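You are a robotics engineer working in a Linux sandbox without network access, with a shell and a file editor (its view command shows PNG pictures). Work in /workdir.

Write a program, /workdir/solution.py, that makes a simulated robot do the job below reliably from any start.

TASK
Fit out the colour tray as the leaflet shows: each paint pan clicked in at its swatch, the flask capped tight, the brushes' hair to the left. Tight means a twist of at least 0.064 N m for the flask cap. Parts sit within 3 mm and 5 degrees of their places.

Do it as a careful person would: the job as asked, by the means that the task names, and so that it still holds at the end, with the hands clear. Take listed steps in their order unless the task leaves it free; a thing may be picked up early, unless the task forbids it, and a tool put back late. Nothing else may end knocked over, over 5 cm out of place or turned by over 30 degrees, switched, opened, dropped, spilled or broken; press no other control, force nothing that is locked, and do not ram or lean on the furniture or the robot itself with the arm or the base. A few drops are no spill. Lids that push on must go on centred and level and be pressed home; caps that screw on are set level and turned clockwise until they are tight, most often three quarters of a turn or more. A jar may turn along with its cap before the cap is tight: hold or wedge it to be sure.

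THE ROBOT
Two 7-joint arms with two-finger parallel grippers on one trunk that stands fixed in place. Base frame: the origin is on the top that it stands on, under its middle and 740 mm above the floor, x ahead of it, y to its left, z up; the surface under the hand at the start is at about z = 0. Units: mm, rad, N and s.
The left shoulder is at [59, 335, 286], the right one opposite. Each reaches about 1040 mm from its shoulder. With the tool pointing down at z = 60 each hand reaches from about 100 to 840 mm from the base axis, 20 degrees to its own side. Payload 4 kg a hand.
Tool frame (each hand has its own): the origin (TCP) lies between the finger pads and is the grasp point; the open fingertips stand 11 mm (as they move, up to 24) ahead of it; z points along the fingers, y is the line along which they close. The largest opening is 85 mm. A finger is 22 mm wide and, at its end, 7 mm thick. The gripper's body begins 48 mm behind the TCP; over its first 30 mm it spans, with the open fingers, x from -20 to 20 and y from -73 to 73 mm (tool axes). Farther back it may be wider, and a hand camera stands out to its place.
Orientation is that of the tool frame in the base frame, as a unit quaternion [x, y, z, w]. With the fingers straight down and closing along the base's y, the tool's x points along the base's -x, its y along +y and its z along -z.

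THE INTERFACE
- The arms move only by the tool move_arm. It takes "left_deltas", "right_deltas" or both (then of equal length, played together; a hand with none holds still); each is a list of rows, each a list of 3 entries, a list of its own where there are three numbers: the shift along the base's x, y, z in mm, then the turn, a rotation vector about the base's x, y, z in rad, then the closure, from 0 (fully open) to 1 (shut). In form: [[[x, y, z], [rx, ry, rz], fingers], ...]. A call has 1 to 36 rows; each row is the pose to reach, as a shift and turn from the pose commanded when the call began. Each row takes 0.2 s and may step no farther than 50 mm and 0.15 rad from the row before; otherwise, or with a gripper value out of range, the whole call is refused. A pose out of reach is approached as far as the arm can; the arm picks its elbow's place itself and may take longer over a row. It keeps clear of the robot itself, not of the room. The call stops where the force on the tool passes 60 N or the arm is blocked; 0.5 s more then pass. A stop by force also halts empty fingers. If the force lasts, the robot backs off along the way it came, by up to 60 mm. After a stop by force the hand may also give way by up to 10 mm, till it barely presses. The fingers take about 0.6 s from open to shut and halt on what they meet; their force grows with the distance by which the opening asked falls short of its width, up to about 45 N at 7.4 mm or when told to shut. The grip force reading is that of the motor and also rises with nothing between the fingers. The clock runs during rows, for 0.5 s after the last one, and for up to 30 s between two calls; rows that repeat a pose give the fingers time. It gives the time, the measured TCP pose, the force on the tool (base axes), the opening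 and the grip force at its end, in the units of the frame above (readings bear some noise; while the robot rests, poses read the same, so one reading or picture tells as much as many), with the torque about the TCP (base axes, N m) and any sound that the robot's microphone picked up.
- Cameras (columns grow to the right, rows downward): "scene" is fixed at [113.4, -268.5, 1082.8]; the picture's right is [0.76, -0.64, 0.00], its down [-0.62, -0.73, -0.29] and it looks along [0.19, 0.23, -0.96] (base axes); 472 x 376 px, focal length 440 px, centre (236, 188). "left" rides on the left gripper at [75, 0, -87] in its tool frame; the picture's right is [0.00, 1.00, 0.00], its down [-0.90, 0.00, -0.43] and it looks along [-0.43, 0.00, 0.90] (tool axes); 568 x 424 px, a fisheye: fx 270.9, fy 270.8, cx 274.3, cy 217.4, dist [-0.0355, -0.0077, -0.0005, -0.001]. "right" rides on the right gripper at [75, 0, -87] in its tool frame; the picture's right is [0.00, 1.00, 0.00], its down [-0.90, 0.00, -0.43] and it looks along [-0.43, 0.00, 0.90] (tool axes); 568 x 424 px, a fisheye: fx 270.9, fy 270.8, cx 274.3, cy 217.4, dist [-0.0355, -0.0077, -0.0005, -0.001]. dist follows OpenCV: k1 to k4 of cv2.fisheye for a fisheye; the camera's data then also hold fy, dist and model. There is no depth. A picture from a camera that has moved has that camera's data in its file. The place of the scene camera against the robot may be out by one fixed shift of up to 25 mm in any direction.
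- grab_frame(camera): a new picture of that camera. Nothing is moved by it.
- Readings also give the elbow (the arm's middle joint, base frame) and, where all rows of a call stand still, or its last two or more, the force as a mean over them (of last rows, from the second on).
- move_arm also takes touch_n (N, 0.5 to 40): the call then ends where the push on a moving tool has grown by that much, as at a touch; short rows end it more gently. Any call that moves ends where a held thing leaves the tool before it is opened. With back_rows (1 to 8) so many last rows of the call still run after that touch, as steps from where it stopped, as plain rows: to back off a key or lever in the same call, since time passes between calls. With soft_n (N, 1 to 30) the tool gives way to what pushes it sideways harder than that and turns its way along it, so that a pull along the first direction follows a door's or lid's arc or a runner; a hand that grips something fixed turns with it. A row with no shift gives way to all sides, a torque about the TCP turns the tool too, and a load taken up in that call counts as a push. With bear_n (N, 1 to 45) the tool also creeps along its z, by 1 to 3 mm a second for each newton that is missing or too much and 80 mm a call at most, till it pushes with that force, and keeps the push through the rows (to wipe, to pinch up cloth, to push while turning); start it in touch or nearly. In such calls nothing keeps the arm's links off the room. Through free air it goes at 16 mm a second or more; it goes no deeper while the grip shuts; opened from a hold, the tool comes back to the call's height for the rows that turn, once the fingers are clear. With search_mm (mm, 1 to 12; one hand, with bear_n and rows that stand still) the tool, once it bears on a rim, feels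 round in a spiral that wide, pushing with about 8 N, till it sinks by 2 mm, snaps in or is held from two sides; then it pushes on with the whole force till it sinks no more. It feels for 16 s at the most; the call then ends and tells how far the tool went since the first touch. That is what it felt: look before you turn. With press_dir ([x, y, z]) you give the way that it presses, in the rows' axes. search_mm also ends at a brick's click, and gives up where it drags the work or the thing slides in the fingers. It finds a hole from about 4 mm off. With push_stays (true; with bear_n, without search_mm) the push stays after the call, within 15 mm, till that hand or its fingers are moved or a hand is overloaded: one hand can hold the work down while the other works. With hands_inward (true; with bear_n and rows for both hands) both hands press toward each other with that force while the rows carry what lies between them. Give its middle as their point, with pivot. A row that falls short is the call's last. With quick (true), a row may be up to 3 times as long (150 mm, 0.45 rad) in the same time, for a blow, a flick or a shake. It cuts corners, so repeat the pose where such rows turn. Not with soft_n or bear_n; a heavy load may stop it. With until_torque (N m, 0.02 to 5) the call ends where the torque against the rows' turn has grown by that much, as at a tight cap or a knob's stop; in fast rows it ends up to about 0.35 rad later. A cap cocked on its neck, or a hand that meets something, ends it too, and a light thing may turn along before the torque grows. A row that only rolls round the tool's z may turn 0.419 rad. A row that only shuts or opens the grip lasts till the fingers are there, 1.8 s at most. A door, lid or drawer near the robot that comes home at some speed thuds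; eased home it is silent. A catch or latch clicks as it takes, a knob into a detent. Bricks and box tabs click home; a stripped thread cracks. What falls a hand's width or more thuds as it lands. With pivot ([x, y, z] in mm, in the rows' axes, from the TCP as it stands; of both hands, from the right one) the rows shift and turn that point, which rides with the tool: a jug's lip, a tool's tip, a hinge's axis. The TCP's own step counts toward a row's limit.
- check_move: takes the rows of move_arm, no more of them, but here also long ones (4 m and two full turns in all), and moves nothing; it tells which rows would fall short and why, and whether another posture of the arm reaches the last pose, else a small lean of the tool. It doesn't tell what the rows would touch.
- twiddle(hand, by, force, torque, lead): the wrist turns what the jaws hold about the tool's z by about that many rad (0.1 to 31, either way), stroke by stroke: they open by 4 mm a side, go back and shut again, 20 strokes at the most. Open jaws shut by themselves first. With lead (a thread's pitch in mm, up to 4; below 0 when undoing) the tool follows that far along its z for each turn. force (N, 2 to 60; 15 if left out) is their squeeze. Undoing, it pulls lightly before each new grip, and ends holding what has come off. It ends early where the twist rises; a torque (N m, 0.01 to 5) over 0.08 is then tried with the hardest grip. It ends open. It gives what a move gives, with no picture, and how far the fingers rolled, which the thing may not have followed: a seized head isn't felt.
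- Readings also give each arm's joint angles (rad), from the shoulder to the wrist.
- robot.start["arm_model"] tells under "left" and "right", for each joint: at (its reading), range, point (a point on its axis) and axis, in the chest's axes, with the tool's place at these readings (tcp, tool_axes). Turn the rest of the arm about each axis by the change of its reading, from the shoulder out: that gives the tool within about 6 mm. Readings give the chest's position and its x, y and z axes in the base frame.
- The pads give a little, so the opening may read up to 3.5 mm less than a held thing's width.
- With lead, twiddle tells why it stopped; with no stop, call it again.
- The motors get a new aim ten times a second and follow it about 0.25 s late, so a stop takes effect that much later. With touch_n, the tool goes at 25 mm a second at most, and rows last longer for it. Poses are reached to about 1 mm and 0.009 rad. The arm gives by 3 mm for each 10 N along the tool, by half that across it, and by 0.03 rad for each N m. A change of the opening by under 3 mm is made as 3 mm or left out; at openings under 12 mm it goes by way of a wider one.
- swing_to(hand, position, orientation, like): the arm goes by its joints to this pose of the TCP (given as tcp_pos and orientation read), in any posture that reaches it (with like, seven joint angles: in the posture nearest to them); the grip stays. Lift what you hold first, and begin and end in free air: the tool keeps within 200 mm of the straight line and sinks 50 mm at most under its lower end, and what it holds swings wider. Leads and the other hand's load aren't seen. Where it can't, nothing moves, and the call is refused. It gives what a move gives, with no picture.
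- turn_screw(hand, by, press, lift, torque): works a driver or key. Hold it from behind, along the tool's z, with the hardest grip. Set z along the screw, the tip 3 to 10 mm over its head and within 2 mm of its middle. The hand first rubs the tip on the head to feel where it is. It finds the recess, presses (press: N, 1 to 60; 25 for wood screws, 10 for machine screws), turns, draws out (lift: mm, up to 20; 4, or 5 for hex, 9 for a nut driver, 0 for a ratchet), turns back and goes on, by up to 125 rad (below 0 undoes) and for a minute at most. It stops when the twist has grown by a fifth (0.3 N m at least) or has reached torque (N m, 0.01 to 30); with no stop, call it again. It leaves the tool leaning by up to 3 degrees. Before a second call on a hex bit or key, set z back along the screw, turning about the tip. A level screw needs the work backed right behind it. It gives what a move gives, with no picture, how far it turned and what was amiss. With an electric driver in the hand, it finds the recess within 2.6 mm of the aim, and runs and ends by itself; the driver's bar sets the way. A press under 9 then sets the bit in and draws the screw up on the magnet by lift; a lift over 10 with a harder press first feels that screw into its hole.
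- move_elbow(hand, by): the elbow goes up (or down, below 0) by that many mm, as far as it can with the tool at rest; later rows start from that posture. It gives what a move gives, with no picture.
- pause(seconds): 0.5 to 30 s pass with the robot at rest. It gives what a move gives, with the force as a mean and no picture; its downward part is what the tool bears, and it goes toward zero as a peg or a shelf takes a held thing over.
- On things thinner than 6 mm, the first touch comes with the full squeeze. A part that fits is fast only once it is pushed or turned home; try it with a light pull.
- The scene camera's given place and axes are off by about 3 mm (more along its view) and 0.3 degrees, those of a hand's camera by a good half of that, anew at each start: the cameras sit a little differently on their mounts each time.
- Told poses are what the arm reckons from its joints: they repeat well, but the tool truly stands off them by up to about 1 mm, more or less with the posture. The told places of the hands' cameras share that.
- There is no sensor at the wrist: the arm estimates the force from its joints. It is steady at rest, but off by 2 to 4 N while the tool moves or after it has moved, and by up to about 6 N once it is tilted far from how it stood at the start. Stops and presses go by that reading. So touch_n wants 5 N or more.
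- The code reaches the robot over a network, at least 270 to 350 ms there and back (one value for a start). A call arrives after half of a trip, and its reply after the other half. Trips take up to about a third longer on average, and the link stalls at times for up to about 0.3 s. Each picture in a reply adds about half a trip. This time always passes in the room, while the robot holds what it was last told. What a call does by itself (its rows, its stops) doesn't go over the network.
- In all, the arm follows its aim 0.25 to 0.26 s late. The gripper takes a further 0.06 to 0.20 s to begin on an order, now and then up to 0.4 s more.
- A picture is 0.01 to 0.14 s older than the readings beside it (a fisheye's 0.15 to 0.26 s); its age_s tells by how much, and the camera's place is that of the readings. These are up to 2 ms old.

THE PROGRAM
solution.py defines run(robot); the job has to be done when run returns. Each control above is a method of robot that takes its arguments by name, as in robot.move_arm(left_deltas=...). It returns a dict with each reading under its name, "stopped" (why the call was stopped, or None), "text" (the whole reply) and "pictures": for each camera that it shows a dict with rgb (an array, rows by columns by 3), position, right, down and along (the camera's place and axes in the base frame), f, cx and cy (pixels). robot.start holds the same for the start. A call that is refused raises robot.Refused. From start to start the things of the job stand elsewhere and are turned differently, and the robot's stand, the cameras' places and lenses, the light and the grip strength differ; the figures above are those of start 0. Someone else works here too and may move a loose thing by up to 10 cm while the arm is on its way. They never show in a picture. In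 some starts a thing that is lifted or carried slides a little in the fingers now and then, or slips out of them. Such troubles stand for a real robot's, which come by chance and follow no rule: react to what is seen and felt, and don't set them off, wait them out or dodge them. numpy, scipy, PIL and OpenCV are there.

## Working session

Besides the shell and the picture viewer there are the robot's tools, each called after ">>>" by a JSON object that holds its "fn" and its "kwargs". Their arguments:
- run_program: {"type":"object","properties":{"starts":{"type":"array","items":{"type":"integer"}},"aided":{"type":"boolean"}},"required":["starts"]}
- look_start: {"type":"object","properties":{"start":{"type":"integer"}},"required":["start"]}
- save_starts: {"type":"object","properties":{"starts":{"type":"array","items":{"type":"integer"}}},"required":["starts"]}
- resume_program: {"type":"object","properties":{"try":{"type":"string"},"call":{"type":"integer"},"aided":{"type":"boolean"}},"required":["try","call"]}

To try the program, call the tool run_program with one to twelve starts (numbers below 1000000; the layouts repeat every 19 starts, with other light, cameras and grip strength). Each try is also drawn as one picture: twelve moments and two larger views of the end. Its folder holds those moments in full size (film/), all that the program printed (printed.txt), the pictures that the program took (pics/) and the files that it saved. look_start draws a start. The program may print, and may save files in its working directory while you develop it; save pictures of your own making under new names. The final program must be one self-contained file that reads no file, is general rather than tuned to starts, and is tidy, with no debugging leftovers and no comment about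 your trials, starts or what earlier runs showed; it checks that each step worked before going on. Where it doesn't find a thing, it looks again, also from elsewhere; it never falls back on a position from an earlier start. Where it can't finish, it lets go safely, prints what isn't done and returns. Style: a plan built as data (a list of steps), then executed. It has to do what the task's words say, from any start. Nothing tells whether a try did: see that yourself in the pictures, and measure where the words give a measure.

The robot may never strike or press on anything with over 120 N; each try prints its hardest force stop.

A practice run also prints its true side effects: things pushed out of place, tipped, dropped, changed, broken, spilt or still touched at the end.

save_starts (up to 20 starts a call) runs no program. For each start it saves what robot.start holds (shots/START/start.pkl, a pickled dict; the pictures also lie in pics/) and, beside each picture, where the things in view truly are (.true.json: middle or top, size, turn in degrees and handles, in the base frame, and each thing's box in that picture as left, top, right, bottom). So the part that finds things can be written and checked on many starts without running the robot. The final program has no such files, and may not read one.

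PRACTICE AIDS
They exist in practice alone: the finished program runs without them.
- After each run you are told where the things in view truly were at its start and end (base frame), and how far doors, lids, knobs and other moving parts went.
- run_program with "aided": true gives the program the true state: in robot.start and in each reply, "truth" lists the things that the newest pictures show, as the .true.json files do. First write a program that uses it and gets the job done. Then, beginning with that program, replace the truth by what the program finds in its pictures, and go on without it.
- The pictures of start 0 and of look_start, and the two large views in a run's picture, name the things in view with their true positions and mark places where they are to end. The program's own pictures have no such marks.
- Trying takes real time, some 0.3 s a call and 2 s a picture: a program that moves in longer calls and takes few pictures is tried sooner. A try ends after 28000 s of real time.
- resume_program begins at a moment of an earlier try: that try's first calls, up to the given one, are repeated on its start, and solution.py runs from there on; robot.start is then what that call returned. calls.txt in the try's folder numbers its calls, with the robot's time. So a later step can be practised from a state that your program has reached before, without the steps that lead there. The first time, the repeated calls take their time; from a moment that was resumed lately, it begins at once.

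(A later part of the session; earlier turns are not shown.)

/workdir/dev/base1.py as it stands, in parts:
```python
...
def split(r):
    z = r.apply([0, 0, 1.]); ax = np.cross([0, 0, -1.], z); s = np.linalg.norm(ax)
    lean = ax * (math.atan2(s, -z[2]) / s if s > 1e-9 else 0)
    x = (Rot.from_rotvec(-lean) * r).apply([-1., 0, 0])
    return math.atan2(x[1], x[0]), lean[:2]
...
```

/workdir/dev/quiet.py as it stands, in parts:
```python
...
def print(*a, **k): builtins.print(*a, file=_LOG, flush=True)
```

```bash
cd /workdir; cat src/a_head.py src/b_model.py src/c_view.py
```

```text
"""Fits out the colour tray: pans, eraser, tile, cups, flask, cap and brushes, in the leaflet's order.

Units are mm, rad, N and s. The tray's own axes are X to the leaflet's right and Y to its back.
"""
import functools
import itertools
import math
from dataclasses import dataclass, field

import cv2
import numpy as np
from scipy.optimize import linear_sum_assignment
from scipy.spatial.transform import Rotation as Rot

DEG = math.pi / 180
UP = np.array([0.0, 0.0, 1.0])


def unit(angle):
    return np.array([math.cos(angle), math.sin(angle), 0.0])


def about_z(angle):
    return Rot.from_rotvec(angle * UP)


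def wrap(angle, period=2 * math.pi):
    return (angle + period / 2) % period - period / 2


def heading(vector):
    return math.atan2(vector[1], vector[0])


def apart(a, b):
    """Distance as seen from above."""
    return math.hypot(a[0] - b[0], a[1] - b[1])


@dataclass
class Pose:
    place: np.ndarray
    turn: Rot

    @staticmethod
    def flat(x, y, z, yaw):
        return Pose(np.array([x, y, z], float), about_z(yaw))

    @property
    def yaw(self):
        return heading(self.turn.apply([1.0, 0, 0]))

    def at(self, points):
        return self.place + self.turn.apply(np.array(points, float))

    def inverse(self):
        return Pose(-self.turn.inv().apply(self.place), self.turn.inv())

    def __mul__(self, other):
        return Pose(self.at(other.place), self.turn * other.turn)

    def moved(self, shift=(0, 0, 0), spin=(0, 0, 0)):
        return Pose(self.place + np.array(shift, float), Rot.from_rotvec(spin) * self.turn)


# ---------------------------------------------------------------- the kit

PLATE, FLOOR = 19.0, 14.0    # heights of the tray's white plate and of its wells' floors
RAIL_TOP, NOTCH = 34.0, 25.0
RAILS = (-90, -12)
BRIGHT, DARK = -1, 1         # an outline's inside against its outside
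NEAR, FAR = 1, -1            # the half of an outline that can be told apart


def outline(z, size, inside=0, half=0, middle=(0, 0), spacing=3.0):
    """Rows of point, outward normal, contrast and half along a level circle (one size) or rectangle (two)."""
    if len(size) == 1:
        angles = np.linspace(0, 2 * math.pi, int(math.pi * size[0] / spacing), endpoint=False)
        rows = [(*(unit(a) * size[0] / 2), *unit(a)) for a in angles]
    else:
        rows = []
        for k in range(4):
            depth, length = size[k % 2] / 2, size[1 - k % 2] - 4
            normal, tangent = unit(k * math.pi / 2), unit((k + 1) * math.pi / 2)
            for t in np.linspace(-length / 2, length / 2, max(2, int(length / spacing) + 1)):
                rows.append((*(normal * depth + tangent * t), *normal))
    return np.array([(x + middle[0], y + middle[1], z, *normal, inside, half) for x, y, _, *normal in rows])


def patch(z, size, middle=(0, 0)):
    """Points spread over a level rectangle."""
    x, y = np.meshgrid(np.linspace(-0.5, 0.5, 7) * size[0], np.linspace(-0.5, 0.5, 7) * size[1])
    return np.stack([x.ravel() + middle[0], y.ravel() + middle[1], np.full(x.size, z)], 1)


def brush_edges():
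    """The handle's sides and end, and both ends of the ferrule; the hair points along -x."""
    sides = [(x, 4.5 * side, 4.5, 0, side, 0, 0, 0) for x in range(-22, 48, 4) for side in (-1, 1)]
    ends = [(x, y, z, way, 0, 0, inside, 0) for y in np.linspace(-1.5, 1.5, 6)
            for x, z, way, inside in ((-53.2, 7.5, -1, BRIGHT), (-25, 8.5, 1, BRIGHT), (75, 5, 1, 0))]
    return np.array(sides + ends, float)


@dataclass(eq=False)
class Kind:
    """A sort of part. Its own origin is the middle of its foot."""
    name: str
    size: tuple          # seen from above: a diameter, or lengths along its x and y
    height: float        # of the top that is seen from above
    edges: np.ndarray
    face: np.ndarray     # points that show its colour
    tips: float          # how far over its foot the fingertips end when it is gripped
    well: tuple = ()
    warm: np.ndarray = None          # points that are brass or brown
    brightness: tuple = (0.2, 9)     # of the face, against the table
    saturation: float = 1.0          # at most
    mottle: float = 1.0              # at most

    @property
    def period(self):
        """The turn after which it looks the same."""
        return 0 if len(self.size) == 1 else math.pi / 2 if self.size[0] == self.size[1] else math.pi

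    @property
    def radius(self):
        return np.linalg.norm(self.size) / 2

    def halo(self):
        """Points all round it, a little way off."""
        return outline(self.height, tuple(length + 22 for length in self.size), spacing=5)[:, :3]


NECK = outline(52, (18,), BRIGHT, spacing=2)
PAN = Kind('pan', (19, 30), 11,
           np.vstack([outline(11, (16.5, 27.5), DARK, spacing=2), outline(11, (19.2, 30.2), BRIGHT, spacing=2)]),
           patch(11, (10, 17)), 6.0, (19.8, 30.8), mottle=0.15)
ERASER = Kind('eraser', (22, 34), 16, outline(15.7, (22, 34), spacing=2), patch(16, (13, 22)), 7.5, (23.2, 35.2),
              brightness=(1.3, 2.6), saturation=0.25, mottle=0.05)
TILE = Kind('tile', (100, 48), 15, outline(14.7, (100, 48), BRIGHT), patch(15, (80, 36)), 6.5, (101.3, 49.1),
            brightness=(1.5, 9), saturation=0.2)
CUP = Kind('cup', (37,), 28, outline(28, (37,), spacing=2), patch(28, (22, 22)), 12.0, (33.1,),
           warm=patch(28, (22, 22)))
FLASK = Kind('flask', (34, 34), 42,
             np.vstack([outline(41.5, (33.7, 33.7), 0, FAR), NECK, outline(0.5, (33.7, 33.7), DARK, NEAR)]),
             outline(42, (27, 27), spacing=2)[:, :3], 22.0, (35.2, 35.2),
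             warm=patch(52, (11, 11)), brightness=(0, 1.5), saturation=0.5)
CAP = Kind('cap', (25.5,), 13, np.vstack([outline(12.7, (25.3,), spacing=2), outline(0.3, (25.5,), DARK, NEAR)]),
           patch(13, (14, 14)), 3.0, warm=patch(13, (14, 14)), mottle=0.085)
BRUSH = Kind('brush', (150, 9), 9, brush_edges(), patch(5, (70, 5), (15, 0)), -1.0, warm=patch(5, (10, 2), (-61, 0)))

# Hue (degrees), saturation and brightness against the grey table.
PAINTS = {
    'yellow': (51, 0.46, 1.62), 'orange': (23, 0.52, 1.57), 'red': (2, 0.68, 1.66), 'pink': (338, 0.30, 1.54),
    'purple': (270, 0.60, 1.54), 'blue': (229, 0.59, 1.47), 'teal': (185, 0.61, 1.43), 'green': (100, 0.61, 1.31),
    'buff': (39, 0.27, 1.55), 'umber': (18, 0.54, 1.05), 'grey': (217, 0.12, 1.27), 'black': (225, 0.11, 0.49)}

PAN_WELLS = [(-132 + 29 * k, y) for y in (55, 1) for k in range(6)]
SWATCHES = [(x, 83.4 if y > 30 else -22.4) for x, y in PAN_WELLS]
WELLS = {**{well: PAN for well in PAN_WELLS},
         (62, 2): ERASER, (94, -60): TILE, (122, 60): CUP, (122, 2): CUP, (62, 60): FLASK}


def tray_edges(filled):
    parts = [outline(PLATE, (306.4, 184.3), BRIGHT, spacing=7)]
    parts += [outline(PLATE, kind.well, DARK, middle=well, spacing=6)
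              for well, kind in WELLS.items() if well not in filled]
    parts += [outline(PLATE, (21.8, 9.8), DARK, middle=swatch, spacing=8) for swatch in SWATCHES]
    return np.vstack(parts)


# ---------------------------------------------------------------- pictures and edge fits

class View:
    """A hand camera's picture, with its lens and the part of it that the gripper leaves free."""

    def __init__(self, picture, opening, mount):
        self.picture = picture
        self.image = cv2.GaussianBlur(picture['rgb'].astype(np.float32), (0, 0), 0.6)
        self.focal, self.centre = np.array([[picture['f'], picture['fy']], [picture['cx'], picture['cy']]])
        self.gap, self.flank = 1.93 * (opening / 2 - 2), 2.6 * (opening / 2 + 22)
        self.set_mount(mount)

    def grey(self):
        """The colour of the table, which is the commonest of the dull colours in the picture."""
        colours = self.image[4:240:4, 100:460:4].reshape(-1, 3)
        dull = (np.ptp(colours, axis=1) < 0.4 * colours.max(1)) & (colours.min(1) > 40) & (colours.max(1) < 215)
        return np.median(colours[dull] if dull.any() else colours, 0) + 1

    def set_mount(self, mount):
        """Corrects the told camera by a shift (mm) and a turn (mrad) in its own axes."""
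        told = np.array([self.picture[key] for key in ('right', 'down', 'along')], float)
        self.place = np.array(self.picture['position'], float) + mount[:3] @ told
        self.axes = Rot.from_rotvec(mount[3:] / 1000).as_matrix().T @ told

    def pixels(self, points):
        q = (points - self.place) @ self.axes.T
        across = np.hypot(q[..., 0], q[..., 1]) + 1e-9
        angle = np.minimum(np.arctan2(across, q[..., 2]), 1.3)
        bent = angle * np.polyval([*self.picture['dist'][::-1], 1], angle * angle)
        return self.centre + self.focal * q[..., :2] * (bent / across)[..., None]

    def shows(self, pixels):
        side, row = np.abs(pixels[..., 0] - self.centre[0]), pixels[..., 1]
        inside = (row > 3) & (np.hypot(side, row - self.centre[1]) < 266)
        return inside & ((row < 240) | ((side < self.gap) & (row < 330)) | ((side > self.flank) & (row < 290)))

    def sample(self, pixels):
        pixels = pixels.astype(np.float32)
        return cv2.remap(self.image, pixels[..., 0], pixels[..., 1], cv2.INTER_LINEAR)

    def colours(self, points):
        """The colours at those of the points that show."""
        pixels = self.pixels(points)
        pixels = pixels[self.shows(pixels)]
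        return self.sample(pixels[None])[0] if len(pixels) else np.zeros((0, 3))

    def from_above(self, middle, half, z, step):
        """The plane at height z as a square picture (columns along x, rows along y), and where it is valid."""
        ticks = np.arange(-half, half + step / 2, step)
        x, y = np.meshgrid(middle[0] + ticks, middle[1] + ticks)
        points = np.dstack([x, y, np.full_like(x, z)])
        pixels = self.pixels(points)
        return self.sample(pixels), self.shows(pixels), points


SLIDE = np.eye(6)[[0, 1, 5]] * [[1], [1], [DEG]]
SLIDE_AND_RISE = np.vstack([SLIDE, np.eye(6)[2]])


@dataclass
class Fit:
    pose: Pose
    share: float = 0.0
    seen: float = 0.0
    matches: tuple = ()


def robust_step(slopes, misses, stiffness):
    """The step that best takes up the misses, little swayed by outliers and held back by a prior."""
    step = np.zeros(slopes.shape[1])
    for scale in (1.5, 0.8, 0.5, 0.5):
        weighted = slopes.T / (1 + ((misses - slopes @ step) / scale) ** 2)
        step = np.linalg.solve(weighted @ slopes + np.diag(stiffness), weighted @ misses)
    return step


def fit_edges(view, edges, pose, reach, freedoms=SLIDE):
    """Lays a model's edges on the picture's. Each freedom is a shift and a turn; the first ones are searched."""
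    for stage in range(3):
        points, outward = pose.at(edges[:, :3]), pose.turn.apply(edges[:, 3:6])
        pixels = view.pixels(points)
        facing = np.sign(((view.place - points) * outward).sum(1))
        wanted = edges[:, 7] * facing >= 0
        used = wanted & view.shows(pixels)
        if used.sum() < 8:
            return Fit(pose)
        points, outward, pixels, model = points[used], outward[used], pixels[used], edges[used]
        along = view.pixels(points + np.cross(pose.turn.apply(UP), outward)) - pixels
        normal = along[:, ::-1] * [1, -1] / np.linalg.norm(along, axis=1)[:, None]
        normal *= np.sign(((view.pixels(points + outward) - pixels) * normal).sum(1))[:, None]
        slopes = np.stack([((view.pixels(points + f[:3] + np.cross(f[3:], points - pose.place)) - pixels)
                            * normal).sum(1) for f in freedoms], 1)
        searched = slopes[:, :len(reach)]
        span = int(2 * (np.abs(searched) @ reach).max()) + 2 if stage == 0 else 3
        profile = view.sample(pixels[:, None] + normal[:, None] * (np.arange(-span - 2, span + 3) / 2)[:, None])
        rise = profile[:, 4:] - profile[:, :-4]
        strength = np.linalg.norm(rise, axis=2) * (rise.sum(2) * model[:, 6:7] >= 0)
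        rows = np.arange(len(points))
        if stage == 0:
            counts = np.clip(np.abs(searched).max(0) * reach / 1.2, 1, 12).astype(int)
            grid = np.array(list(itertools.product(*[np.linspace(-r, r, 2 * n + 1) for r, n in zip(reach, counts)])))
            index = np.rint(2 * grid @ searched.T).astype(int) + span
            gain = np.sqrt(np.minimum(strength, 150))[rows, index].mean(1)
            step = np.zeros(len(freedoms))
            step[:len(reach)] = grid[np.argmax(gain * (1 - 0.03 * ((grid / reach) ** 2).sum(1)))]
        else:
            peak = np.clip(strength.argmax(1), 1, 2 * span - 1)
            before, top, after = (strength[rows, peak + k] for k in (-1, 0, 1))
            misses = (peak - span + np.clip((before - after) / (2 * (before - 2 * top + after) - 1e-6), -1, 1)) / 2
            good = (top > 14) & (top >= before) & (top >= after)
            step = robust_step(slopes[good], misses[good], np.full(len(freedoms), 0.3))
            good &= np.abs(misses - slopes @ step) < 0.9
        pose = pose.moved(*np.split(step @ freedoms, 2))
    matches = model[good, :3], (pixels + normal * misses[:, None])[good], normal[good]
    return Fit(pose, good.mean(), used.sum() / wanted.sum(), matches)
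```

```bash
cd /workdir; cat src/d_find.py; cat dev/lib.py
```

```text
# ---------------------------------------------------------------- finding things

def tray_pattern(step, filled):
    """The tray's light and dark areas as a square picture, with the even part taken out."""
    ticks = np.arange(-200, 201, step)
    x, y = np.meshgrid(ticks, ticks)

    def box(middle, size):
        return (np.abs(x - middle[0]) < size[0] / 2) & (np.abs(y - middle[1]) < size[-1] / 2)

    pattern = 2.0 * box((0, 0), (306, 184)) - box((0, 0), (316, 194))
    for well, kind in WELLS.items():
        pattern[box(well, kind.well)] = 0.3 if well in filled else -0.6
    for rail in RAILS:
        pattern[box((rail, -64), (9, 50))] = -0.6
    pattern = cv2.GaussianBlur(pattern.astype(np.float32), (0, 0), 0.8)
    return pattern - cv2.GaussianBlur(pattern, (0, 0), 20 / step)


def refit_tray(view, pose, filled):
    """The tray near a known pose, or None."""
    fit = fit_edges(view, tray_edges(filled), pose, np.array([6, 6, 2.0]), SLIDE_AND_RISE)
    return fit if fit.share > 0.5 and fit.seen > 0.2 else None


def find_tray(view, filled):
    """The tray anywhere in the picture, or None."""
    step = 4
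    image, valid, points = view.from_above(view.place + 110 * view.axes[2], 440, PLATE, step)
    level = np.log(image.min(2) + 30)
    spread = [cv2.GaussianBlur(a.astype(np.float32), (0, 0), 20 / step) for a in (level * valid, valid)]
    relief = (np.clip(level - spread[0] / (spread[1] + 1e-6), -0.3, 0.3) * valid).astype(np.float32)
    pattern, peaks = tray_pattern(step, filled), []
    for degrees in range(0, 360, 3):
        spin = cv2.getRotationMatrix2D(((len(pattern) - 1) / 2,) * 2, -degrees, 1)
        scores = cv2.filter2D(relief, -1, cv2.warpAffine(pattern, spin, pattern.shape), borderType=cv2.BORDER_CONSTANT)
        _, score, _, (column, row) = cv2.minMaxLoc(scores)
        peaks.append((score, *points[row, column, :2], degrees * DEG))
    fits = [refit_tray(view, Pose.flat(x, y, 0, yaw), filled) for _, x, y, yaw in sorted(peaks)[-4:]]
    return max(filter(None, fits), key=lambda fit: fit.share, default=None)


def calibrate(views, fits):
    """The camera's mount and the tray's pose that explain several pictures of the tray together."""
    def misses(guess):
        tray, found = Pose.flat(guess[6], guess[7], 0, guess[8] / 1000), []
        for view, fit in zip(views, fits):
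            view.set_mount(guess[:6])
            points, pixels, normals = fit.matches
            found.append(((view.pixels(tray.at(points)) - pixels) * normals).sum(1))
        return np.concatenate(found)

    guess = np.array([0] * 6 + [*fits[0].pose.place[:2], 1000 * fits[0].pose.yaw], float)
    for _ in range(2):
        now = misses(guess)
        slopes = np.stack([(misses(guess + 0.01 * e) - now) / 0.01 for e in np.eye(9)], 1)
        guess = guess + robust_step(slopes, -now, [1, 1, 1, 0.3, 0.3, 0.3, 0, 0, 0])
    return guess[:6], Pose.flat(guess[6], guess[7], 0, guess[8] / 1000), np.abs(misses(guess)).mean()


@dataclass
class Sighting:
    kind: Kind
    pose: Pose
    tint: np.ndarray     # its colour, as tint_of gives it
    quality: float
    distance: float


def hsv(colour):
    return cv2.cvtColor(np.float32([[colour]]), cv2.COLOR_RGB2HSV)[0, 0]


def tint_of(hue, saturation, brightness):
    """A colour as a point, so that like colours lie close together."""
    return saturation * unit(hue * DEG) + 0.5 * math.log(brightness + 0.01) * UP


def tint_at(view, kind, pose):
    """The colour of what lies at this pose, or None if it doesn't look like a thing of this kind on the table."""
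    face, around = view.colours(pose.at(kind.face)), view.colours(pose.at(kind.halo))
    if len(face) < 30 or len(around) < 10:
        return None
    colour, table = np.median(face, 0), np.median(around, 0)
    if kind is BRUSH:
        table = view.grey
    elif np.mean(np.linalg.norm(around - table, axis=1) < 0.25 * np.linalg.norm(table)) < 0.4:
        return None
    hue, saturation, brightness = hsv(colour / (table + 1))
    mottle = np.linalg.norm(face - colour, axis=1).mean() / (np.linalg.norm(colour) + 20)
    if (hsv(table / view.grey)[1] > 0.2 or saturation > kind.saturation or mottle > kind.mottle
            or not kind.brightness[0] < brightness < kind.brightness[1]):
        return None
    if kind.warm is not None:
        warm = view.colours(pose.at(kind.warm))
        warm_hue, warm_saturation, _ = hsv(np.median(warm, 0) / (table + 1)) if len(warm) else (0, 0, 0)
        if not 15 < warm_hue < 55 or warm_saturation < 0.3:
            return None
    return tint_of(hue, saturation, brightness)


def sight(view, kind, pose, reach=(3, 3, 6), quality=None):
    """A thing of this kind lying near this pose, or None."""
    freedoms = SLIDE if kind.period else SLIDE[:2]
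    fit = fit_edges(view, kind.edges, pose, np.array(reach[:len(freedoms)], float), freedoms)
    tint = tint_at(view, kind, fit.pose) if fit.share > 0.3 and fit.seen > 0.8 else None
    if tint is None:
        return None
    return Sighting(kind, fit.pose, tint, quality or fit.share, np.linalg.norm(view.place - fit.pose.place))


def find_parts(view, kinds, skip):
    """All things of these kinds whose outlines show in the picture, but for those at places to skip."""
    step, level, margin, bins = 1.7, 11, 45, 18
    image, valid, points = view.from_above(view.place + 90 * view.axes[2], 400, level, step)
    gx, gy = (cv2.Sobel(image, cv2.CV_32F, *order) / 8 for order in ((1, 0), (0, 1)))
    xx, yy, xy = (np.einsum('ijk,ijk->ij', a, b) for a, b in ((gx, gx), (gy, gy), (gx, gy)))
    scale = 100 * valid / (xx + yy + 5.0 ** 2)
    edgeness = [np.pad((((xx - yy) * math.cos(a) + 2 * xy * math.sin(a)) * scale).astype(np.int16), margin)
                for a in np.linspace(0, 2 * math.pi, bins, endpoint=False)]
    found, n = [], len(valid)
    for kind in kinds:
        zoom = (view.place[2] - level) / (view.place[2] - kind.height)
        ring = outline(0, kind.size, spacing=kind.radius / 4)
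        yaws = np.linspace(0, kind.period, max(1, int(kind.period * kind.radius / 3)), endpoint=False)
        scores = np.zeros((len(yaws), n, n), np.int16)
        for score, yaw in zip(scores, yaws):
            cells = np.rint(about_z(yaw).apply(ring[:, :3]) * min(zoom, 1.3) / step).astype(int) + margin
            ways = np.rint((np.arctan2(ring[:, 4], ring[:, 3]) + yaw) / math.pi * bins).astype(int) % bins
            for (column, row, _), way in zip(cells, ways):
                score += edgeness[way][row:row + n, column:column + n]
        best = scores.max(0)
        peaks = (best > 55 * len(ring)) & (best >= cv2.dilate(best, np.ones((13, 13))))
        for row, column in np.argwhere(peaks):
            x, y, _ = view.place + (points[row, column] - view.place) / zoom
            pose = Pose.flat(x, y, 0, yaws[scores[:, row, column].argmax()])
            if not skip(pose.place) and tint_at(view, kind, pose) is not None:
                found.append(sight(view, kind, pose, quality=best[row, column] / 100 / len(ring)))
    return list(filter(None, found))


def find_brushes(view):
    """Red and blue handles of a brush's length that have hair at one end."""
    step = 1.5
    image, valid, points = view.from_above(view.place + 90 * view.axes[2], 400, 16, step)
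    hue, saturation, _ = cv2.split(cv2.cvtColor(image / view.grey, cv2.COLOR_RGB2HSV))
    found = []
    for wanted, tolerance in ((0, 11), (218, 20)):
        mask = valid & (np.abs(wrap(hue - wanted, 360)) < tolerance) & (saturation > 0.4)
        mask = cv2.morphologyEx(mask.astype(np.uint8), cv2.MORPH_CLOSE, np.ones((3, 3)))
        for contour in cv2.findContours(mask, cv2.RETR_EXTERNAL, cv2.CHAIN_APPROX_NONE)[0]:
            thickness, length = step * np.sort(cv2.minAreaRect(contour)[1])
            if 80 < length < 120 and thickness < 16:
                rim = points[contour[:, 0, 1], contour[:, 0, 0]]
                axis = np.linalg.svd(rim - rim.mean(0), full_matrices=False)[2][0]
                for way in (axis, -axis):
                    x, y, _ = rim.mean(0) - 24 * way
                    found.append(sight(view, BRUSH, Pose.flat(x, y, 11.5, heading(way)), (3, 3, 1)))
    return list(filter(None, found))


def merge(sightings):
    """One sighting for each thing; its quality rises with the number of pictures that agree on it."""
    groups = []
    for one in sorted(sightings, key=lambda one: -one.quality):
        for group in groups:
            if group[0].kind is one.kind and apart(group[0].pose.place, one.pose.place) < 9:
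                group.append(one)
                break
        else:
            groups.append([one])
    merged = []
    for group in groups:
        best = max(group, key=lambda one: one.quality - one.distance / 1000)
        quality = group[0].quality + 0.1 * min(len(group) - 1, 2)
        merged.append(Sighting(best.kind, best.pose, np.median([one.tint for one in group], 0), quality, best.distance))
    return merged


import sys,time,os; sys.path.insert(0,'/workdir')
from tools import *
for f in sorted(glob.glob('/workdir/src/[a-d]_*.py')): exec(compile(open(f).read(),f,'exec'))
np.set_printoptions(precision=2,suppress=True,linewidth=200)
def survey(n):
    d=sorted(glob.glob(f'/workdir/runs/00[678]_start{n}'))[-1]
    ps=[p for p in sorted(glob.glob(d+'/pics/*.png')) if 'scene' not in p]
    vs=[View(loadpic(p),85,np.zeros(6)) for p in ps]
    for v,p in zip(vs,ps): v.path=p
    return vs
def truth(n): return json.load(open(f'/workdir/shots/{n}/pics/000_scene.true.json'))['things']
def calibrated(n):
    vs=survey(n); pl,yaw=pickle.load(open('/workdir/v/trays.pkl','rb'))[n]; out={}
    for side in ('left','right'):
        mine=[v for v in vs if side in v.path]; fs=[(v,refit_tray(v,Pose.flat(pl[0],pl[1],0,yaw),())) for v in mine]; fs=[(v,f) for v,f in fs if f and f.share>.85]
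        m,tray,err=calibrate(*zip(*fs)); out[side]=(m,tray,err)
        for v in mine: v.set_mount(m)
    return vs,out
KINDS=[PAN,ERASER,TILE,CUP,FLASK,CAP]
KN={k.name:k for k in KINDS+[BRUSH]}
def sightings(n):
    rows,pl,yaw=pickle.load(open(f'/workdir/v/s{n}.pkl','rb'))
    return [Sighting(KN[k],Pose.flat(*p,y),t,q,d) for k,p,y,t,q,d in rows],Pose.flat(*pl,yaw)
```

```bash
cd /workdir; cat dev/base1.py; cat dev/e6.py | tail -n +1 | head -150; cat dev/quiet.py
```

```text
import numpy as np, cv2, pickle, math, time
from scipy.spatial.transform import Rotation as Rot
DEG = math.pi / 180
DOWN = Rot.from_quat([0, 1, 0, 0])
SHOULDER = {'left': np.array([60., 330, 286]), 'right': np.array([60., -330, 286])}
def tool_rot(yaw, lean=(0, 0)):
    return Rot.from_rotvec([lean[0], lean[1], 0]) * Rot.from_rotvec([0, 0, yaw]) * DOWN
def split(r):
    z = r.apply([0, 0, 1.]); ax = np.cross([0, 0, -1.], z); s = np.linalg.norm(ax)
    lean = ax * (math.atan2(s, -z[2]) / s if s > 1e-9 else 0)
    x = (Rot.from_rotvec(-lean) * r).apply([-1., 0, 0])
    return math.atan2(x[1], x[0]), lean[:2]
def turn2(v, a): return np.array([v[0] * math.cos(a) - v[1] * math.sin(a), v[0] * math.sin(a) + v[1] * math.cos(a)])
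class Arm:
    def __init__(s, robot, side):
        s.robot, s.side = robot, side; s.sh = SHOULDER[side]; s.sg = 1 if side == 'left' else -1
        s.take(robot.start); s.cp, s.cr = s.p.copy(), s.r
        s.grip = 0.0
    def take(s, r):
        s.last = r; s.q = np.array(r[s.side + '_joint angles']); s.w = r[s.side + '_gripper_width']; s.F = np.array(r[s.side + '_force'])
        s.p = np.array(r[s.side + '_tcp_pos'], float); s.r = Rot.from_quat(r[s.side + '_orientation'])
    def swivel(s):
        w = s.p - 309.5 * s.r.apply([0, 0, 1.]) - s.sh; e = np.array(s.last[s.side + '_elbow']) - s.sh
        w /= np.linalg.norm(w); lat = np.cross([0, 0, 1.], w); lat /= np.linalg.norm(lat); up = np.cross(w, lat)
        return math.degrees(math.atan2(e @ lat, e @ up))
    def polar(s, p, r, near=math.pi):
        d = p[:2] - s.sh[:2]; az = math.atan2(d[1], d[0]); yaw, lean = split(r)
        return np.array([np.hypot(*d), az, p[2], near + (yaw - az - near + math.pi) % (2 * math.pi) - math.pi, *turn2(lean, -az)])
    def unpolar(s, c):
        return np.array([s.sh[0] + c[0] * math.cos(c[1]), s.sh[1] + c[0] * math.sin(c[1]), c[2]]), tool_rot(c[1] + c[3], turn2(c[4:], c[1]))
    def run(s, poses, grip=None, **kw):
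        g = s.grip if grip is None else grip
        for i in range(0, len(poses), 36):
            rows = [[list(p - s.cp), list((r * s.cr.inv()).as_rotvec()), g] for p, r in poses[i:i + 36]]
            res = s.robot.move_arm(**{s.side + '_deltas': rows}, **kw); s.take(res); s.grip = g
            p, r = poses[i:i + 36][-1]
            short = 'out of reach' in res['text']
            if res['stopped'] or short: s.cp, s.cr = s.p.copy(), s.r; break
            s.cp, s.cr = p, r
        extra = [l for l in res['text'].split('\n') if not l.startswith(('left_', 'right_', 'chest', 'time_s')) and 'joints allow' not in l]
        print('%6.1f' % res['time_s'], s.side, np.round(poses[-1][0], 1), '->', s.p, 'w', s.w, 'F', s.F, 'q', np.round(s.q, 2), 'sw %.0f' % s.swivel(), res['stopped'] or '', extra or '')
        return res
    def swing(s, p, r, **kw):
        a = s.polar(s.cp, s.cr, math.pi - s.sg * s.q[6]); b = s.polar(np.array(p, float), r)
        n = 1
        while True:
            ps = [s.unpolar(a + (b - a) * k / n) for k in range(n + 1)]
            if all(np.linalg.norm(u[0] - v[0]) < 48 and (u[1] * v[1].inv()).magnitude() < .145 for u, v in zip(ps, ps[1:])): break
            n += 1
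        return s.run(ps[1:] + ps[-1:], **kw)
    def go(s, p=None, r=None, step=45, turn=0.14, hold=0, **kw):
        p = s.cp if p is None else np.array(p, float); r = s.cr if r is None else r
        d = p - s.cp; rv = (r * s.cr.inv()).as_rotvec()
        n = max(1, int(math.ceil(max(np.linalg.norm(d) / step, np.linalg.norm(rv) / turn))))
        ps = [(s.cp + d * k / n, Rot.from_rotvec(rv * k / n) * s.cr) for k in range(1, n + 1)]
        return s.run(ps + [ps[-1]] * hold, **kw)
    def look(s):
        return s.robot.grab_frame(camera=s.side)['pictures'][s.side]
    def view(s, az, r, z, psi, tilt):
        az = -s.sg * az * DEG; psi = (180 + s.sg * (psi - 180)) * DEG
        p, R = s.unpolar([r, az, z, psi, 0, 0])
        return p, R * Rot.from_rotvec([0, -tilt * DEG, 0])
def sync(A): A.cp, A.cr = A.p.copy(), A.r
def exact(A, p, r=None, tol=.25):
    r = A.cr if r is None else r
    A.go(p, r, hold=1)
    for _ in range(3):
        if np.linalg.norm(A.p - p) < tol: break
        sync(A); A.go(p, r, hold=1)
def lift(A, z):
    sync(A); A.go([A.p[0], A.p[1], z], hold=1); sync(A)
def run(robot):
    R = Arm(robot, 'right'); L = Arm(robot, 'left')
    T = {}
    for t in robot.start['truth']: T.setdefault(t['name'], t)
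    tr = T['colour tray']
    def W(x, y): return np.array(tr['centre'][:2]) + turn2((x, y), tr['yaw'] * DEG)
    def truth(name, side='left'):
        t = robot.grab_frame(camera=side)['truth']
        print('   TRUTH', [x for x in t if name in x['name'] or 'tray' in x['name']])
        for x in t:
            if 'tray' in x['name']: tr.update(x)
    R.swing(*R.view(0, 380, 240, 35, 0))
    for name, k, y, off in [('pink', 3, 55, (1.5, 0)), ('yellow', 0, 55, (0, -1.5)), ('purple', 4, 55, (-1.5, 1.5)), ('red', 2, 55, (-2.5, -1)), ('green', 1, 1, (0, 0))]:
        t = T[name + ' paint pan']; p = t['centre']; yaw = (t['yaw'] % 180) * DEG
        if yaw < 20 * DEG: yaw += math.pi
        L.swing([p[0], p[1], 90], tool_rot(yaw), grip=.45); exact(L, [p[0], p[1], 29.5])
        L.go(grip=.75, hold=3)
        L.go([p[0], p[1], 80])
        w = W(-132 + 29 * k + off[0], y + off[1])
        L.swing([w[0], w[1], 80], tool_rot(tr['yaw'] * DEG % math.pi)); L.go([w[0], w[1], 56]); exact(L, [w[0], w[1], 50]); truth(name)
        L.go(hold=3, bear_n=20, search_mm=3); truth(name)
        L.go(grip=.55, hold=1); lift(L, 80)
    L.swing(*L.view(0, 380, 240, 35, 0))
    # name, tray x, y, tool yaw against the part's, tool yaw against the tray's, opening, tip height, width
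    for name, x, y, dy, ty, op, tip, wd, off in [('putty eraser', 62, 2, 0, 0, 50, 7, 34, (0, 0)), ('china mixing tile', 94, -60, 0, 0, 66, 7, 48, (0, 0)), ('brass dipper cup', 122, 60, None, 0, 54, 14, 36, (0, 0)), ('square water flask', 62, 60, 0, 0, 54, 22, 34, (0, 0))]:
        t = T[name]; p = t['centre']; az = math.atan2(p[1] + 330, p[0] - 60)
        yaw = (t['yaw'] * DEG if dy is not None else 0); yaw = az + .6 + (yaw - az - .6) % math.pi
        ext = 21.3 if wd > 40 else 23
        R.swing([R.cp[0], R.cp[1], 150], R.cr)
        if 'flask' in name: p = p
        R.swing([p[0], p[1], 110], tool_rot(yaw), grip=1 - op / 85); exact(R, [p[0], p[1], tip + ext])
        R.go(grip=1 - (wd - 8) / 85, hold=3)
        R.go([p[0], p[1], 130]); truth(name[:5], 'right')
        w = W(x + off[0], y + off[1]); z = tip + ext + 19
        R.swing([w[0], w[1], 130], tool_rot(tr['yaw'] * DEG % math.pi)); R.go([w[0], w[1], z + 8]); exact(R, [w[0], w[1], z + 2]); truth(name[:5], 'right')
        R.go(hold=3, bear_n=15, search_mm=3); truth(name[:5], 'right')
        R.go(grip=1 - (wd + 8) / 85, hold=1); lift(R, 130)
    truth('', 'right')
import builtins
_LOG = open('log.txt', 'w')
def print(*a, **k): builtins.print(*a, file=_LOG, flush=True)
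```

```bash
cd /workdir; cat > dev/t9.py <<'E'
import json
for n in range(19):
    T=json.load(open(f'/workdir/shots/{n}/pics/000_scene.true.json'))['things']
    print(n, '; '.join(f"{t['name'].split()[0][:6] if 'paint' in t['name'] else t['name'].split()[-1][:5]} {t['centre'][0]:.0f},{t['centre'][1]:.0f},{t.get('yaw',0):.0f}" for t in T))
E
python dev/t9.py; python -c "
import json
print(json.load(open('/workdir/shots/0/pics/000_scene.true.json')))"; cat dev/t2.py dev/t7.py
```

```text
0 tray 332,-65,-90; flask 259,-341,-76; cup 451,-264,-44; cup 146,-268,-165; erase 181,-158,-20; tile 487,-407,-135; brush 512,-81,-86; brush 475,-83,-86; yellow 392,165,-83; orange 120,162,12; red 510,104,114; pink 262,128,-79; purple 392,247,70; blue 107,107,-91; teal 238,247,172; green 493,203,-136
1 tray 338,20,-90; flask 158,-53,171; cup 218,-209,-76; cup 482,-149,74; erase 379,-199,-62; tile 488,-239,-91; brush 508,7,-90; brush 471,7,-90; yellow 490,141,-99; orange 22,256,12; red 502,209,-68; pink 273,270,-95; purple 412,416,54; blue 135,170,-124; teal 384,265,11; green 493,300,-116
2 tray 338,114,-94; flask 220,-94,-175; cup 312,-259,-109; cup 349,-145,-39; erase 411,-106,-143; tile 487,-261,-59; brush 519,120,-90; brush 482,120,-90; yellow 486,278,42; orange 66,448,3; red 363,393,-101; pink 314,396,-97; purple 429,540,88; blue 103,166,-2; teal 235,455,157; green 424,318,-104
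3 tray 345,-6,-88; flask 153,-156,-47; cup 221,-234,10; cup 286,-332,-87; erase 373,-293,10; tile 473,-245,165; brush 519,20,-90; brush 482,20,-90; yellow 295,318,-99; orange 198,339,58; red 383,250,-89; pink 263,223,-78; purple 495,340,29; blue 111,128,-112; teal 183,257,162; green 456,285,-171
4 tray 346,-140,-91; flask 325,-355,-96; cup 490,-262,-28; cup 372,-415,60; erase 126,-210,89; tile 455,-402,76; brush 519,-130,-90; brush 482,-130,-90; yellow 259,50,-95; orange 107,89,-27; red 514,77,-71; pink 373,137,-111; purple 486,176,-47; blue 190,-23,-90; teal 327,185,110; green 436,109,-99
5 tray 238,-30,-90; flask 12,-111,-174; cup 411,-358,147; cup 150,-458,155; erase 199,-253,41; tile 296,-339,92; brush 411,-61,-93; brush 374,-59,-93; yellow 346,208,-105; orange -11,280,132; red 400,106,160; pink 96,177,-120; purple 485,292,60; blue 156,178,-100; teal 217,229,23; green 241,286,147
6 tray 344,29,-88; flask 257,-230,-76; cup 187,64,47; cup 460,-241,146; erase 397,-206,78; tile 85,-189,94; brush 519,20,-90; brush 482,20,-90; yellow 375,274,-94; orange 225,392,-68; red 507,233,-100; pink 293,288,-115; purple 461,401,-162; blue 168,134,63; teal 302,355,165; green 447,229,-129
7 tray 241,-28,180; flask 303,-232,5; cup 389,-264,-175; cup 548,-466,74; erase 467,-135,45; tile 320,-445,66; brush 514,-11,-84; brush 477,-15,-84; yellow 397,205,-125; orange 152,218,69; red 497,113,-67; pink 246,127,-55; purple 494,248,-10; blue 136,120,1; teal 191,120,-110; green 467,192,38
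8 tray 338,20,-90; flask 118,-157,-43; cup 349,-204,25; cup 223,-311,123; erase 500,-98,-111; tile 381,-396,164; brush 513,28,-94; brush 476,30,-94; yellow 488,262,-75; orange 151,381,60; red 481,173,-86; pink 258,274,-64; purple 520,303,90; blue 142,86,23; teal 218,345,176; green 435,304,-95
9 tray 340,-95,89; flask 270,-363,-39; cup 379,-337,-96; cup 457,-430,-49; erase 176,-128,68; tile 194,-478,159; brush 515,-105,-93; brush 478,-103,-93; yellow 492,132,-58; orange 42,99,-46; red 506,68,-69; pink 323,205,-118; purple 465,247,152; blue 99,34,-26; teal 363,163,85; green 548,164,-74
10 tray 331,-150,-92; flask 93,-142,-162; cup 490,-345,55; cup 196,-432,-60; erase 341,-448,22; tile 533,-457,-47; brush 510,-119,-91; brush 473,-118,-91; yellow 260,41,-103; orange 190,214,167; red 506,-12,-116; pink 335,142,78; purple 520,92,-88; blue 97,16,157; teal 240,177,-31; green 449,159,-98
11 tray 259,-21,1; flask 217,-248,13; cup 351,-174,-58; cup 392,-260,126; erase 196,-179,52; tile 546,-371,48; brush 499,-80,-83; brush 462,-84,-83; yellow 374,167,-103; orange 104,140,15; red 466,123,-59; pink 236,191,-137; purple 570,188,-8; blue 229,122,154; teal 287,206,-117; green 485,207,-102
12 tray 242,-96,-90; flask -27,-106,-45; cup 301,-319,-92; cup 484,-338,24; erase 407,-242,77; tile 132,-494,26; brush 410,-80,-91; brush 373,-79,-91; yellow 374,81,103; orange -1,218,139; red 277,189,-80; pink 169,126,-143; purple 447,249,-59; blue 99,82,108; teal 155,211,28; green 361,203,70
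13 tray 320,11,-85; flask 94,-42,-114; cup 379,-359,116; cup 391,-291,-49; erase 285,-356,-78; tile 407,-209,178; brush 505,20,-83; brush 468,16,-83; yellow 370,282,-79; orange 102,264,-79; red 450,238,-107; pink 258,303,-98; purple 559,285,-34; blue 87,143,157; teal 316,348,-172; green 462,307,-126
14 tray 347,-72,-90; flask 179,-199,122; cup 344,-349,45; cup 424,-287,-111; erase 491,-223,-85; tile 441,-450,-91; brush 515,-85,-91; brush 478,-84,-91; yellow 402,170,-90; orange 151,225,-2; red 510,86,-116; pink 342,166,-89; purple 546,305,84; blue 160,54,-92; teal 281,164,71; green 460,178,163
15 tray 308,-96,-93; flask 307,-377,-103; cup 143,-24,-160; cup 124,-267,-179; erase 396,-360,109; tile 297,-479,147; brush 506,5,-103; brush 470,13,-103; yellow 249,206,-58; orange 86,178,-71; red 460,131,-81; pink 377,174,-61; purple 448,316,-81; blue 159,55,12; teal 232,117,107; green 466,222,12
16 tray 346,24,-90; flask 347,-233,-17; cup 184,103,-177; cup 169,33,-82; erase 257,-206,158; tile 437,-328,122; brush 519,20,-90; brush 482,20,-90; yellow 504,170,-71; orange 258,369,-128; red 434,216,-105; pink 257,294,-85; purple 431,358,29; blue 163,195,122; teal 318,297,-75; green 496,228,-108
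17 tray 338,-80,-90; flask 148,-141,161; cup 307,-378,-49; cup 515,-448,27; erase 504,51,-83; tile 458,-316,127; brush 511,-90,-90; brush 474,-90,-90; yellow 260,106,-93; orange 211,223,-16; red 368,174,-49; pink 307,183,-98; purple 474,248,-93; blue 113,98,35; teal 267,248,85; green 437,190,-72
18 tray 344,-89,-89; flask 188,-343,73; cup 145,-129,77; cup 180,-215,-119; erase 307,-325,79; tile 536,-388,26; brush 519,-80,-90; brush 482,-80,-90; yellow 369,171,-73; orange 188,185,0; red 512,52,-122; pink 162,136,-3; purple 507,271,-149; blue 212,-50,-56; teal 196,248,154; green 475,139,-77
{'time_s': 0.0, 'things': [{'name': 'colour tray', 'centre': [332.0, -65.0, 17.0], 'size': [316.0, 194.0, 34.0], 'yaw': -90.0, 'tilt': 0, 'foot_top_z': [0.0, 34.0], 'box': [175, 135, 314, 274]}, {'name': 'square water flask', 'centre': [259.0, -341.0, 26.0], 'size': [34.0, 34.0, 52.0], 'yaw': -76.0, 'tilt': 0, 'foot_top_z': [0.0, 52.0], 'box': [286, 296, 307, 317]}, {'name': 'brass dipper cup', 'centre': [451.0, -264.0, 14.0], 'size': [36.0, 36.0, 28.0], 'yaw': -44.0, 'tilt': 0, 'foot_top_z': [0.0, 28.0], 'box': [325, 222, 341, 238]}, {'name': 'brass dipper cup', 'centre': [146.0, -268.0, 14.0], 'size': [36.0, 36.0, 28.0], 'yaw': -165.0, 'tilt': 0, 'foot_top_z': [0.0, 28.0], 'box': [231, 306, 247, 323]}, {'name': 'putty eraser', 'centre': [181.0, -158.0, 8.0], 'size': [22.0, 34.0, 16.0], 'yaw': -20.0, 'tilt': 0, 'foot_top_z': [0.0, 16.0], 'box': [215, 260, 227, 277]}, {'name': 'china mixing tile', 'centre': [487.0, -407.0, 8.0], 'size': [100.0, 48.0, 15.0], 'yaw': -135.0, 'tilt': 0, 'foot_top_z': [0.0, 15.0], 'box': [373, 244, 394, 287]}, {'name': 'red pocket brush', 'centre': [512.0, -81.0, 16.0], 'size': [150.0, 9.0, 9.0], 'yaw': -86.0, 'tilt': 9, 'foot_top_z': [11.0, 22.0], 'box': [280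, 143, 322, 182]}, {'name': 'blue pocket brush', 'centre': [475.0, -83.0, 16.0], 'size': [150.0, 9.0, 9.0], 'yaw': -86.0, 'tilt': 9, 'foot_top_z': [11.0, 22.0], 'box': [269, 151, 313, 192]}, {'name': 'yellow paint pan', 'centre': [392.0, 165.0, 6.0], 'size': [19.0, 30.0, 11.0], 'yaw': -83.0, 'tilt': 0, 'foot_top_z': [0.0, 11.0], 'box': [199, 118, 212, 131]}, {'name': 'orange paint pan', 'centre': [120.0, 162.0, 6.0], 'size': [19.0, 30.0, 11.0], 'yaw': 12.0, 'tilt': 0, 'foot_top_z': [0.0, 11.0], 'box': [116, 181, 130, 194]}, {'name': 'red paint pan', 'centre': [510.0, 104.0, 6.0], 'size': [19.0, 30.0, 11.0], 'yaw': 114.0, 'tilt': 0, 'foot_top_z': [0.0, 11.0], 'box': [248, 108, 259, 121]}, {'name': 'pink paint pan', 'centre': [262.0, 128.0, 6.0], 'size': [19.0, 30.0, 11.0], 'yaw': -79.0, 'tilt': 0, 'foot_top_z': [0.0, 11.0], 'box': [168, 157, 182, 170]}, {'name': 'purple paint pan', 'centre': [392.0, 247.0, 6.0], 'size': [19.0, 30.0, 11.0], 'yaw': 70.0, 'tilt': 0, 'foot_top_z': [0.0, 11.0], 'box': [180, 98, 192, 109]}, {'name': 'blue paint pan', 'centre': [107.0, 107.0, 6.0], 'size': [19.0, 30.0, 11.0], 'yaw': -91.0, 'tilt': 0, 'foot_top_z': [0.0, 11.0], 'box': [125, 200, 139, 213]}, {'name': 'teal paint pan', 'centre': [238.0, 247.0, 6.0], 'size': [19.0, 30.0, 11.0], 'yaw': 172.0, 'tilt': 0, 'foot_top_z': [0.0, 11.0], 'box': [135, 130, 146, 144]}, {'name': 'green paint pan', 'centre': [493.0, 203.0, 6.0], 'size': [19.0, 30.0, 11.0], 'yaw': -136.0, 'tilt': 0, 'foot_top_z': [0.0, 11.0], 'box': [219, 89, 231, 98]}]}
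exec(open('dev/lib.py').read())
cv2.setNumThreads(1)
for n in map(int,sys.argv[1:]):
    vs,cal=calibrated(n); t0=time.process_time(); rows=[]
    for i,v in enumerate(vs):
        for s in find_parts(v,KINDS,lambda p:(abs(cal['left'][1].inverse().at(p)[:2])<[160,100]).all() or not(-70<p[0]<620))+find_brushes(v): rows.append((s.kind.name,s.pose.place,s.pose.yaw,s.tint,s.quality,s.distance))
    pickle.dump((rows,cal['left'][1].place,cal['left'][1].yaw),open(f'v/s{n}.pkl','wb'))
    print(n,len(rows),'%.2fs'%((time.process_time()-t0)/len(vs)))
exec(open('dev/lib.py').read())
for n in range(19):
    S,tray=sightings(n); M=merge(S); T=truth(n); out=[]
    for k in KN.values():
        ms=sorted([m for m in M if m.kind is k],key=lambda m:-m.quality)
        if k is PAN:
            d=[min(np.linalg.norm(m.tint-tint_of(*c)) for c in PAINTS.values()) for m in ms]
            out.append('pan '+' '.join('%d/%d'%(m.quality*100,x*100) for m,x in list(zip(ms,d))[9:])); continue
        out.append(k.name+' '+' '.join('%d%s'%(m.quality*100,'*' if any(k.name in t['name'] and apart(t['centre'],m.pose.place)<7 for t in T) else '(%d,%d)'%tuple(m.pose.place[:2])) for m in ms[:4]))
    print(n,' | '.join(out))
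```

View /workdir/start0/pics/000_scene.png

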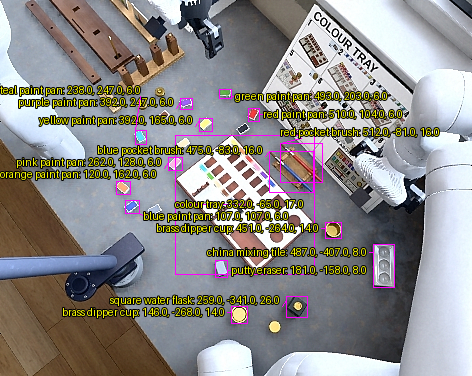

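```bash
cd /workdir; ls runs/011_start0 runs/011_start0/pics | head -70; cat tools.py; python dev/showlog.py 2>&1 | head -5; cat dev/showlog.py
```

```text
runs/011_start0:
calls.txt
film
film.png
log.txt
pics
printed.txt
solution.py

runs/011_start0/pics:
000_left.json
000_left.png
000_right.json
000_right.png
000_scene.json
000_scene.png
019_left.json
019_left.png
022_left.json
022_left.png
040_left.json
040_left.png
043_left.json
043_left.png
063_left.json
063_left.png
066_left.json
066_left.png
082_left.json
082_left.png
085_left.json
085_left.png
104_left.json
104_left.png
107_left.json
107_left.png
121_right.json
121_right.png
128_right.json
128_right.png
131_right.json
131_right.png
142_right.json
142_right.png
150_right.json
150_right.png
153_right.json
153_right.png
165_right.json
165_right.png
173_right.json
173_right.png
176_right.json
176_right.png
188_right.json
188_right.png
195_right.json
195_right.png
198_right.json
198_right.png
201_right.json
201_right.png
import cv2, numpy as np, json, pickle, glob
def up(p,s,out,box=None):
    im=cv2.imread(p)
    if box: im=im[box[1]:box[3],box[0]:box[2]]
    cv2.imwrite(out,cv2.resize(im,None,fx=s,fy=s,interpolation=cv2.INTER_CUBIC))
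def mont(ps,cols,out,s=1.0):
    ims=[cv2.imread(p) if isinstance(p,str) else p for p in ps]
    ims=[cv2.resize(i,None,fx=s,fy=s,interpolation=cv2.INTER_CUBIC if s>1 else cv2.INTER_AREA) for i in ims]
    h=max(i.shape[0] for i in ims); w=max(i.shape[1] for i in ims)
    rows=(len(ims)+cols-1)//cols
    M=np.zeros((rows*h,cols*w,3),np.uint8)
    for k,i in enumerate(ims): M[k//cols*h:k//cols*h+i.shape[0],k%cols*w:k%cols*w+i.shape[1]]=i
    cv2.imwrite(out,M)
def loadpic(p):
    d=json.load(open(p.replace('.png','.json'))); d['rgb']=cv2.imread(p)[:,:,::-1].copy(); return d
def project(pic,P):
    R=np.array([pic['right'],pic['down'],pic['along']]); q=(np.asarray(P,float)-np.array(pic['position']))@R.T
    if 'dist' in pic:
        r=np.hypot(q[...,0],q[...,1])+1e-9; th=np.arctan2(r,q[...,2]); k=pic['dist']; t2=th*th
        td=th*(1+t2*(k[0]+t2*(k[1]+t2*(k[2]+t2*k[3]))))
        return np.stack([pic['cx']+pic['f']*td*q[...,0]/r,pic['cy']+pic['fy']*td*q[...,1]/r],-1)
    return np.stack([pic['cx']+pic['f']*q[...,0]/q[...,2],pic['cy']+pic['f']*q[...,1]/q[...,2]],-1)
def ortho(pic,c,yaw,z,w,h,s):
    a=np.radians(yaw); X,Y=np.meshgrid((np.arange(int(w*s))+.5)/s-w/2,h/2-(np.arange(int(h*s))+.5)/s)
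    P=np.stack([c[0]+X*np.cos(a)-Y*np.sin(a),c[1]+X*np.sin(a)+Y*np.cos(a),np.full_like(X,z)],-1)
    uv=project(pic,P).astype(np.float32)
    return cv2.remap(pic['rgb'],uv[...,0],uv[...,1],cv2.INTER_CUBIC)
def grid(im,w,h,s,step=10):
    im=im.copy()
    for x in range(-int(w/2//step)*step,int(w/2)+1,step):
        u=int((x+w/2)*s); ov=im.copy(); cv2.line(ov,(u,0),(u,im.shape[0]),(0,160,0),1); im=cv2.addWeighted(ov,.35,im,.65,0)
        if x%20==0: cv2.putText(im,str(x),(u-10,12),0,.4,(0,255,255),1)
    for y in range(-int(h/2//step)*step,int(h/2)+1,step):
        v=int((h/2-y)*s); ov=im.copy(); cv2.line(ov,(0,v),(im.shape[1],v),(0,160,0),1); im=cv2.addWeighted(ov,.35,im,.65,0)
        if y%20==0: cv2.putText(im,str(y),(0,v+4),0,.4,(0,255,255),1)
    return im
def ray(pic,uv):
    uv=np.asarray(uv,float); R=np.array([pic['right'],pic['down'],pic['along']])
    x=(uv[...,0]-pic['cx'])/pic['f']; y=(uv[...,1]-pic['cy'])/pic.get('fy',pic['f'])
    if 'dist' in pic:
        td=np.hypot(x,y)+1e-12; th=td.copy(); k=pic['dist']
        for _ in range(12):
            t2=th*th; th=td/(1+t2*(k[0]+t2*(k[1]+t2*(k[2]+t2*k[3]))))
        d=np.stack([np.sin(th)*x/td,np.sin(th)*y/td,np.cos(th)],-1)
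    else: d=np.stack([x,y,np.ones_like(x)],-1)
    return d@R
def hit(pic,uv,z=0):
    d=ray(pic,uv); c=np.array(pic['position']); return c+d*((z-c[2])/d[...,2])[...,None]
def tri(obs):
    A=np.zeros((3,3)); b=np.zeros(3)
    for pic,uv in obs:
        d=ray(pic,uv); d/=np.linalg.norm(d); M=np.eye(3)-np.outer(d,d); A+=M; b+=M@np.array(pic['position'])
    return np.linalg.solve(A,b)
Traceback (most recent call last):
  File "/workdir/dev/showlog.py", line 2, in <module>
    for l in open(sys.argv[1]):
                  ~~~~~~~~^^^
IndexError: list index out of range
import re,sys
for l in open(sys.argv[1]):
    l=l.rstrip()
    if 'TRUTH' in l:
        t=eval(l.split('TRUTH')[1]); print('   T',[(x['name'][:6],x['centre'],x['yaw'],x['tilt']) for x in t])
    elif l.startswith(('right_','chest','left_')): pass
    else: print(re.sub(r"q \[.*?\] sw \S+",'',l).replace('the force on the tool','F')[:230])
```

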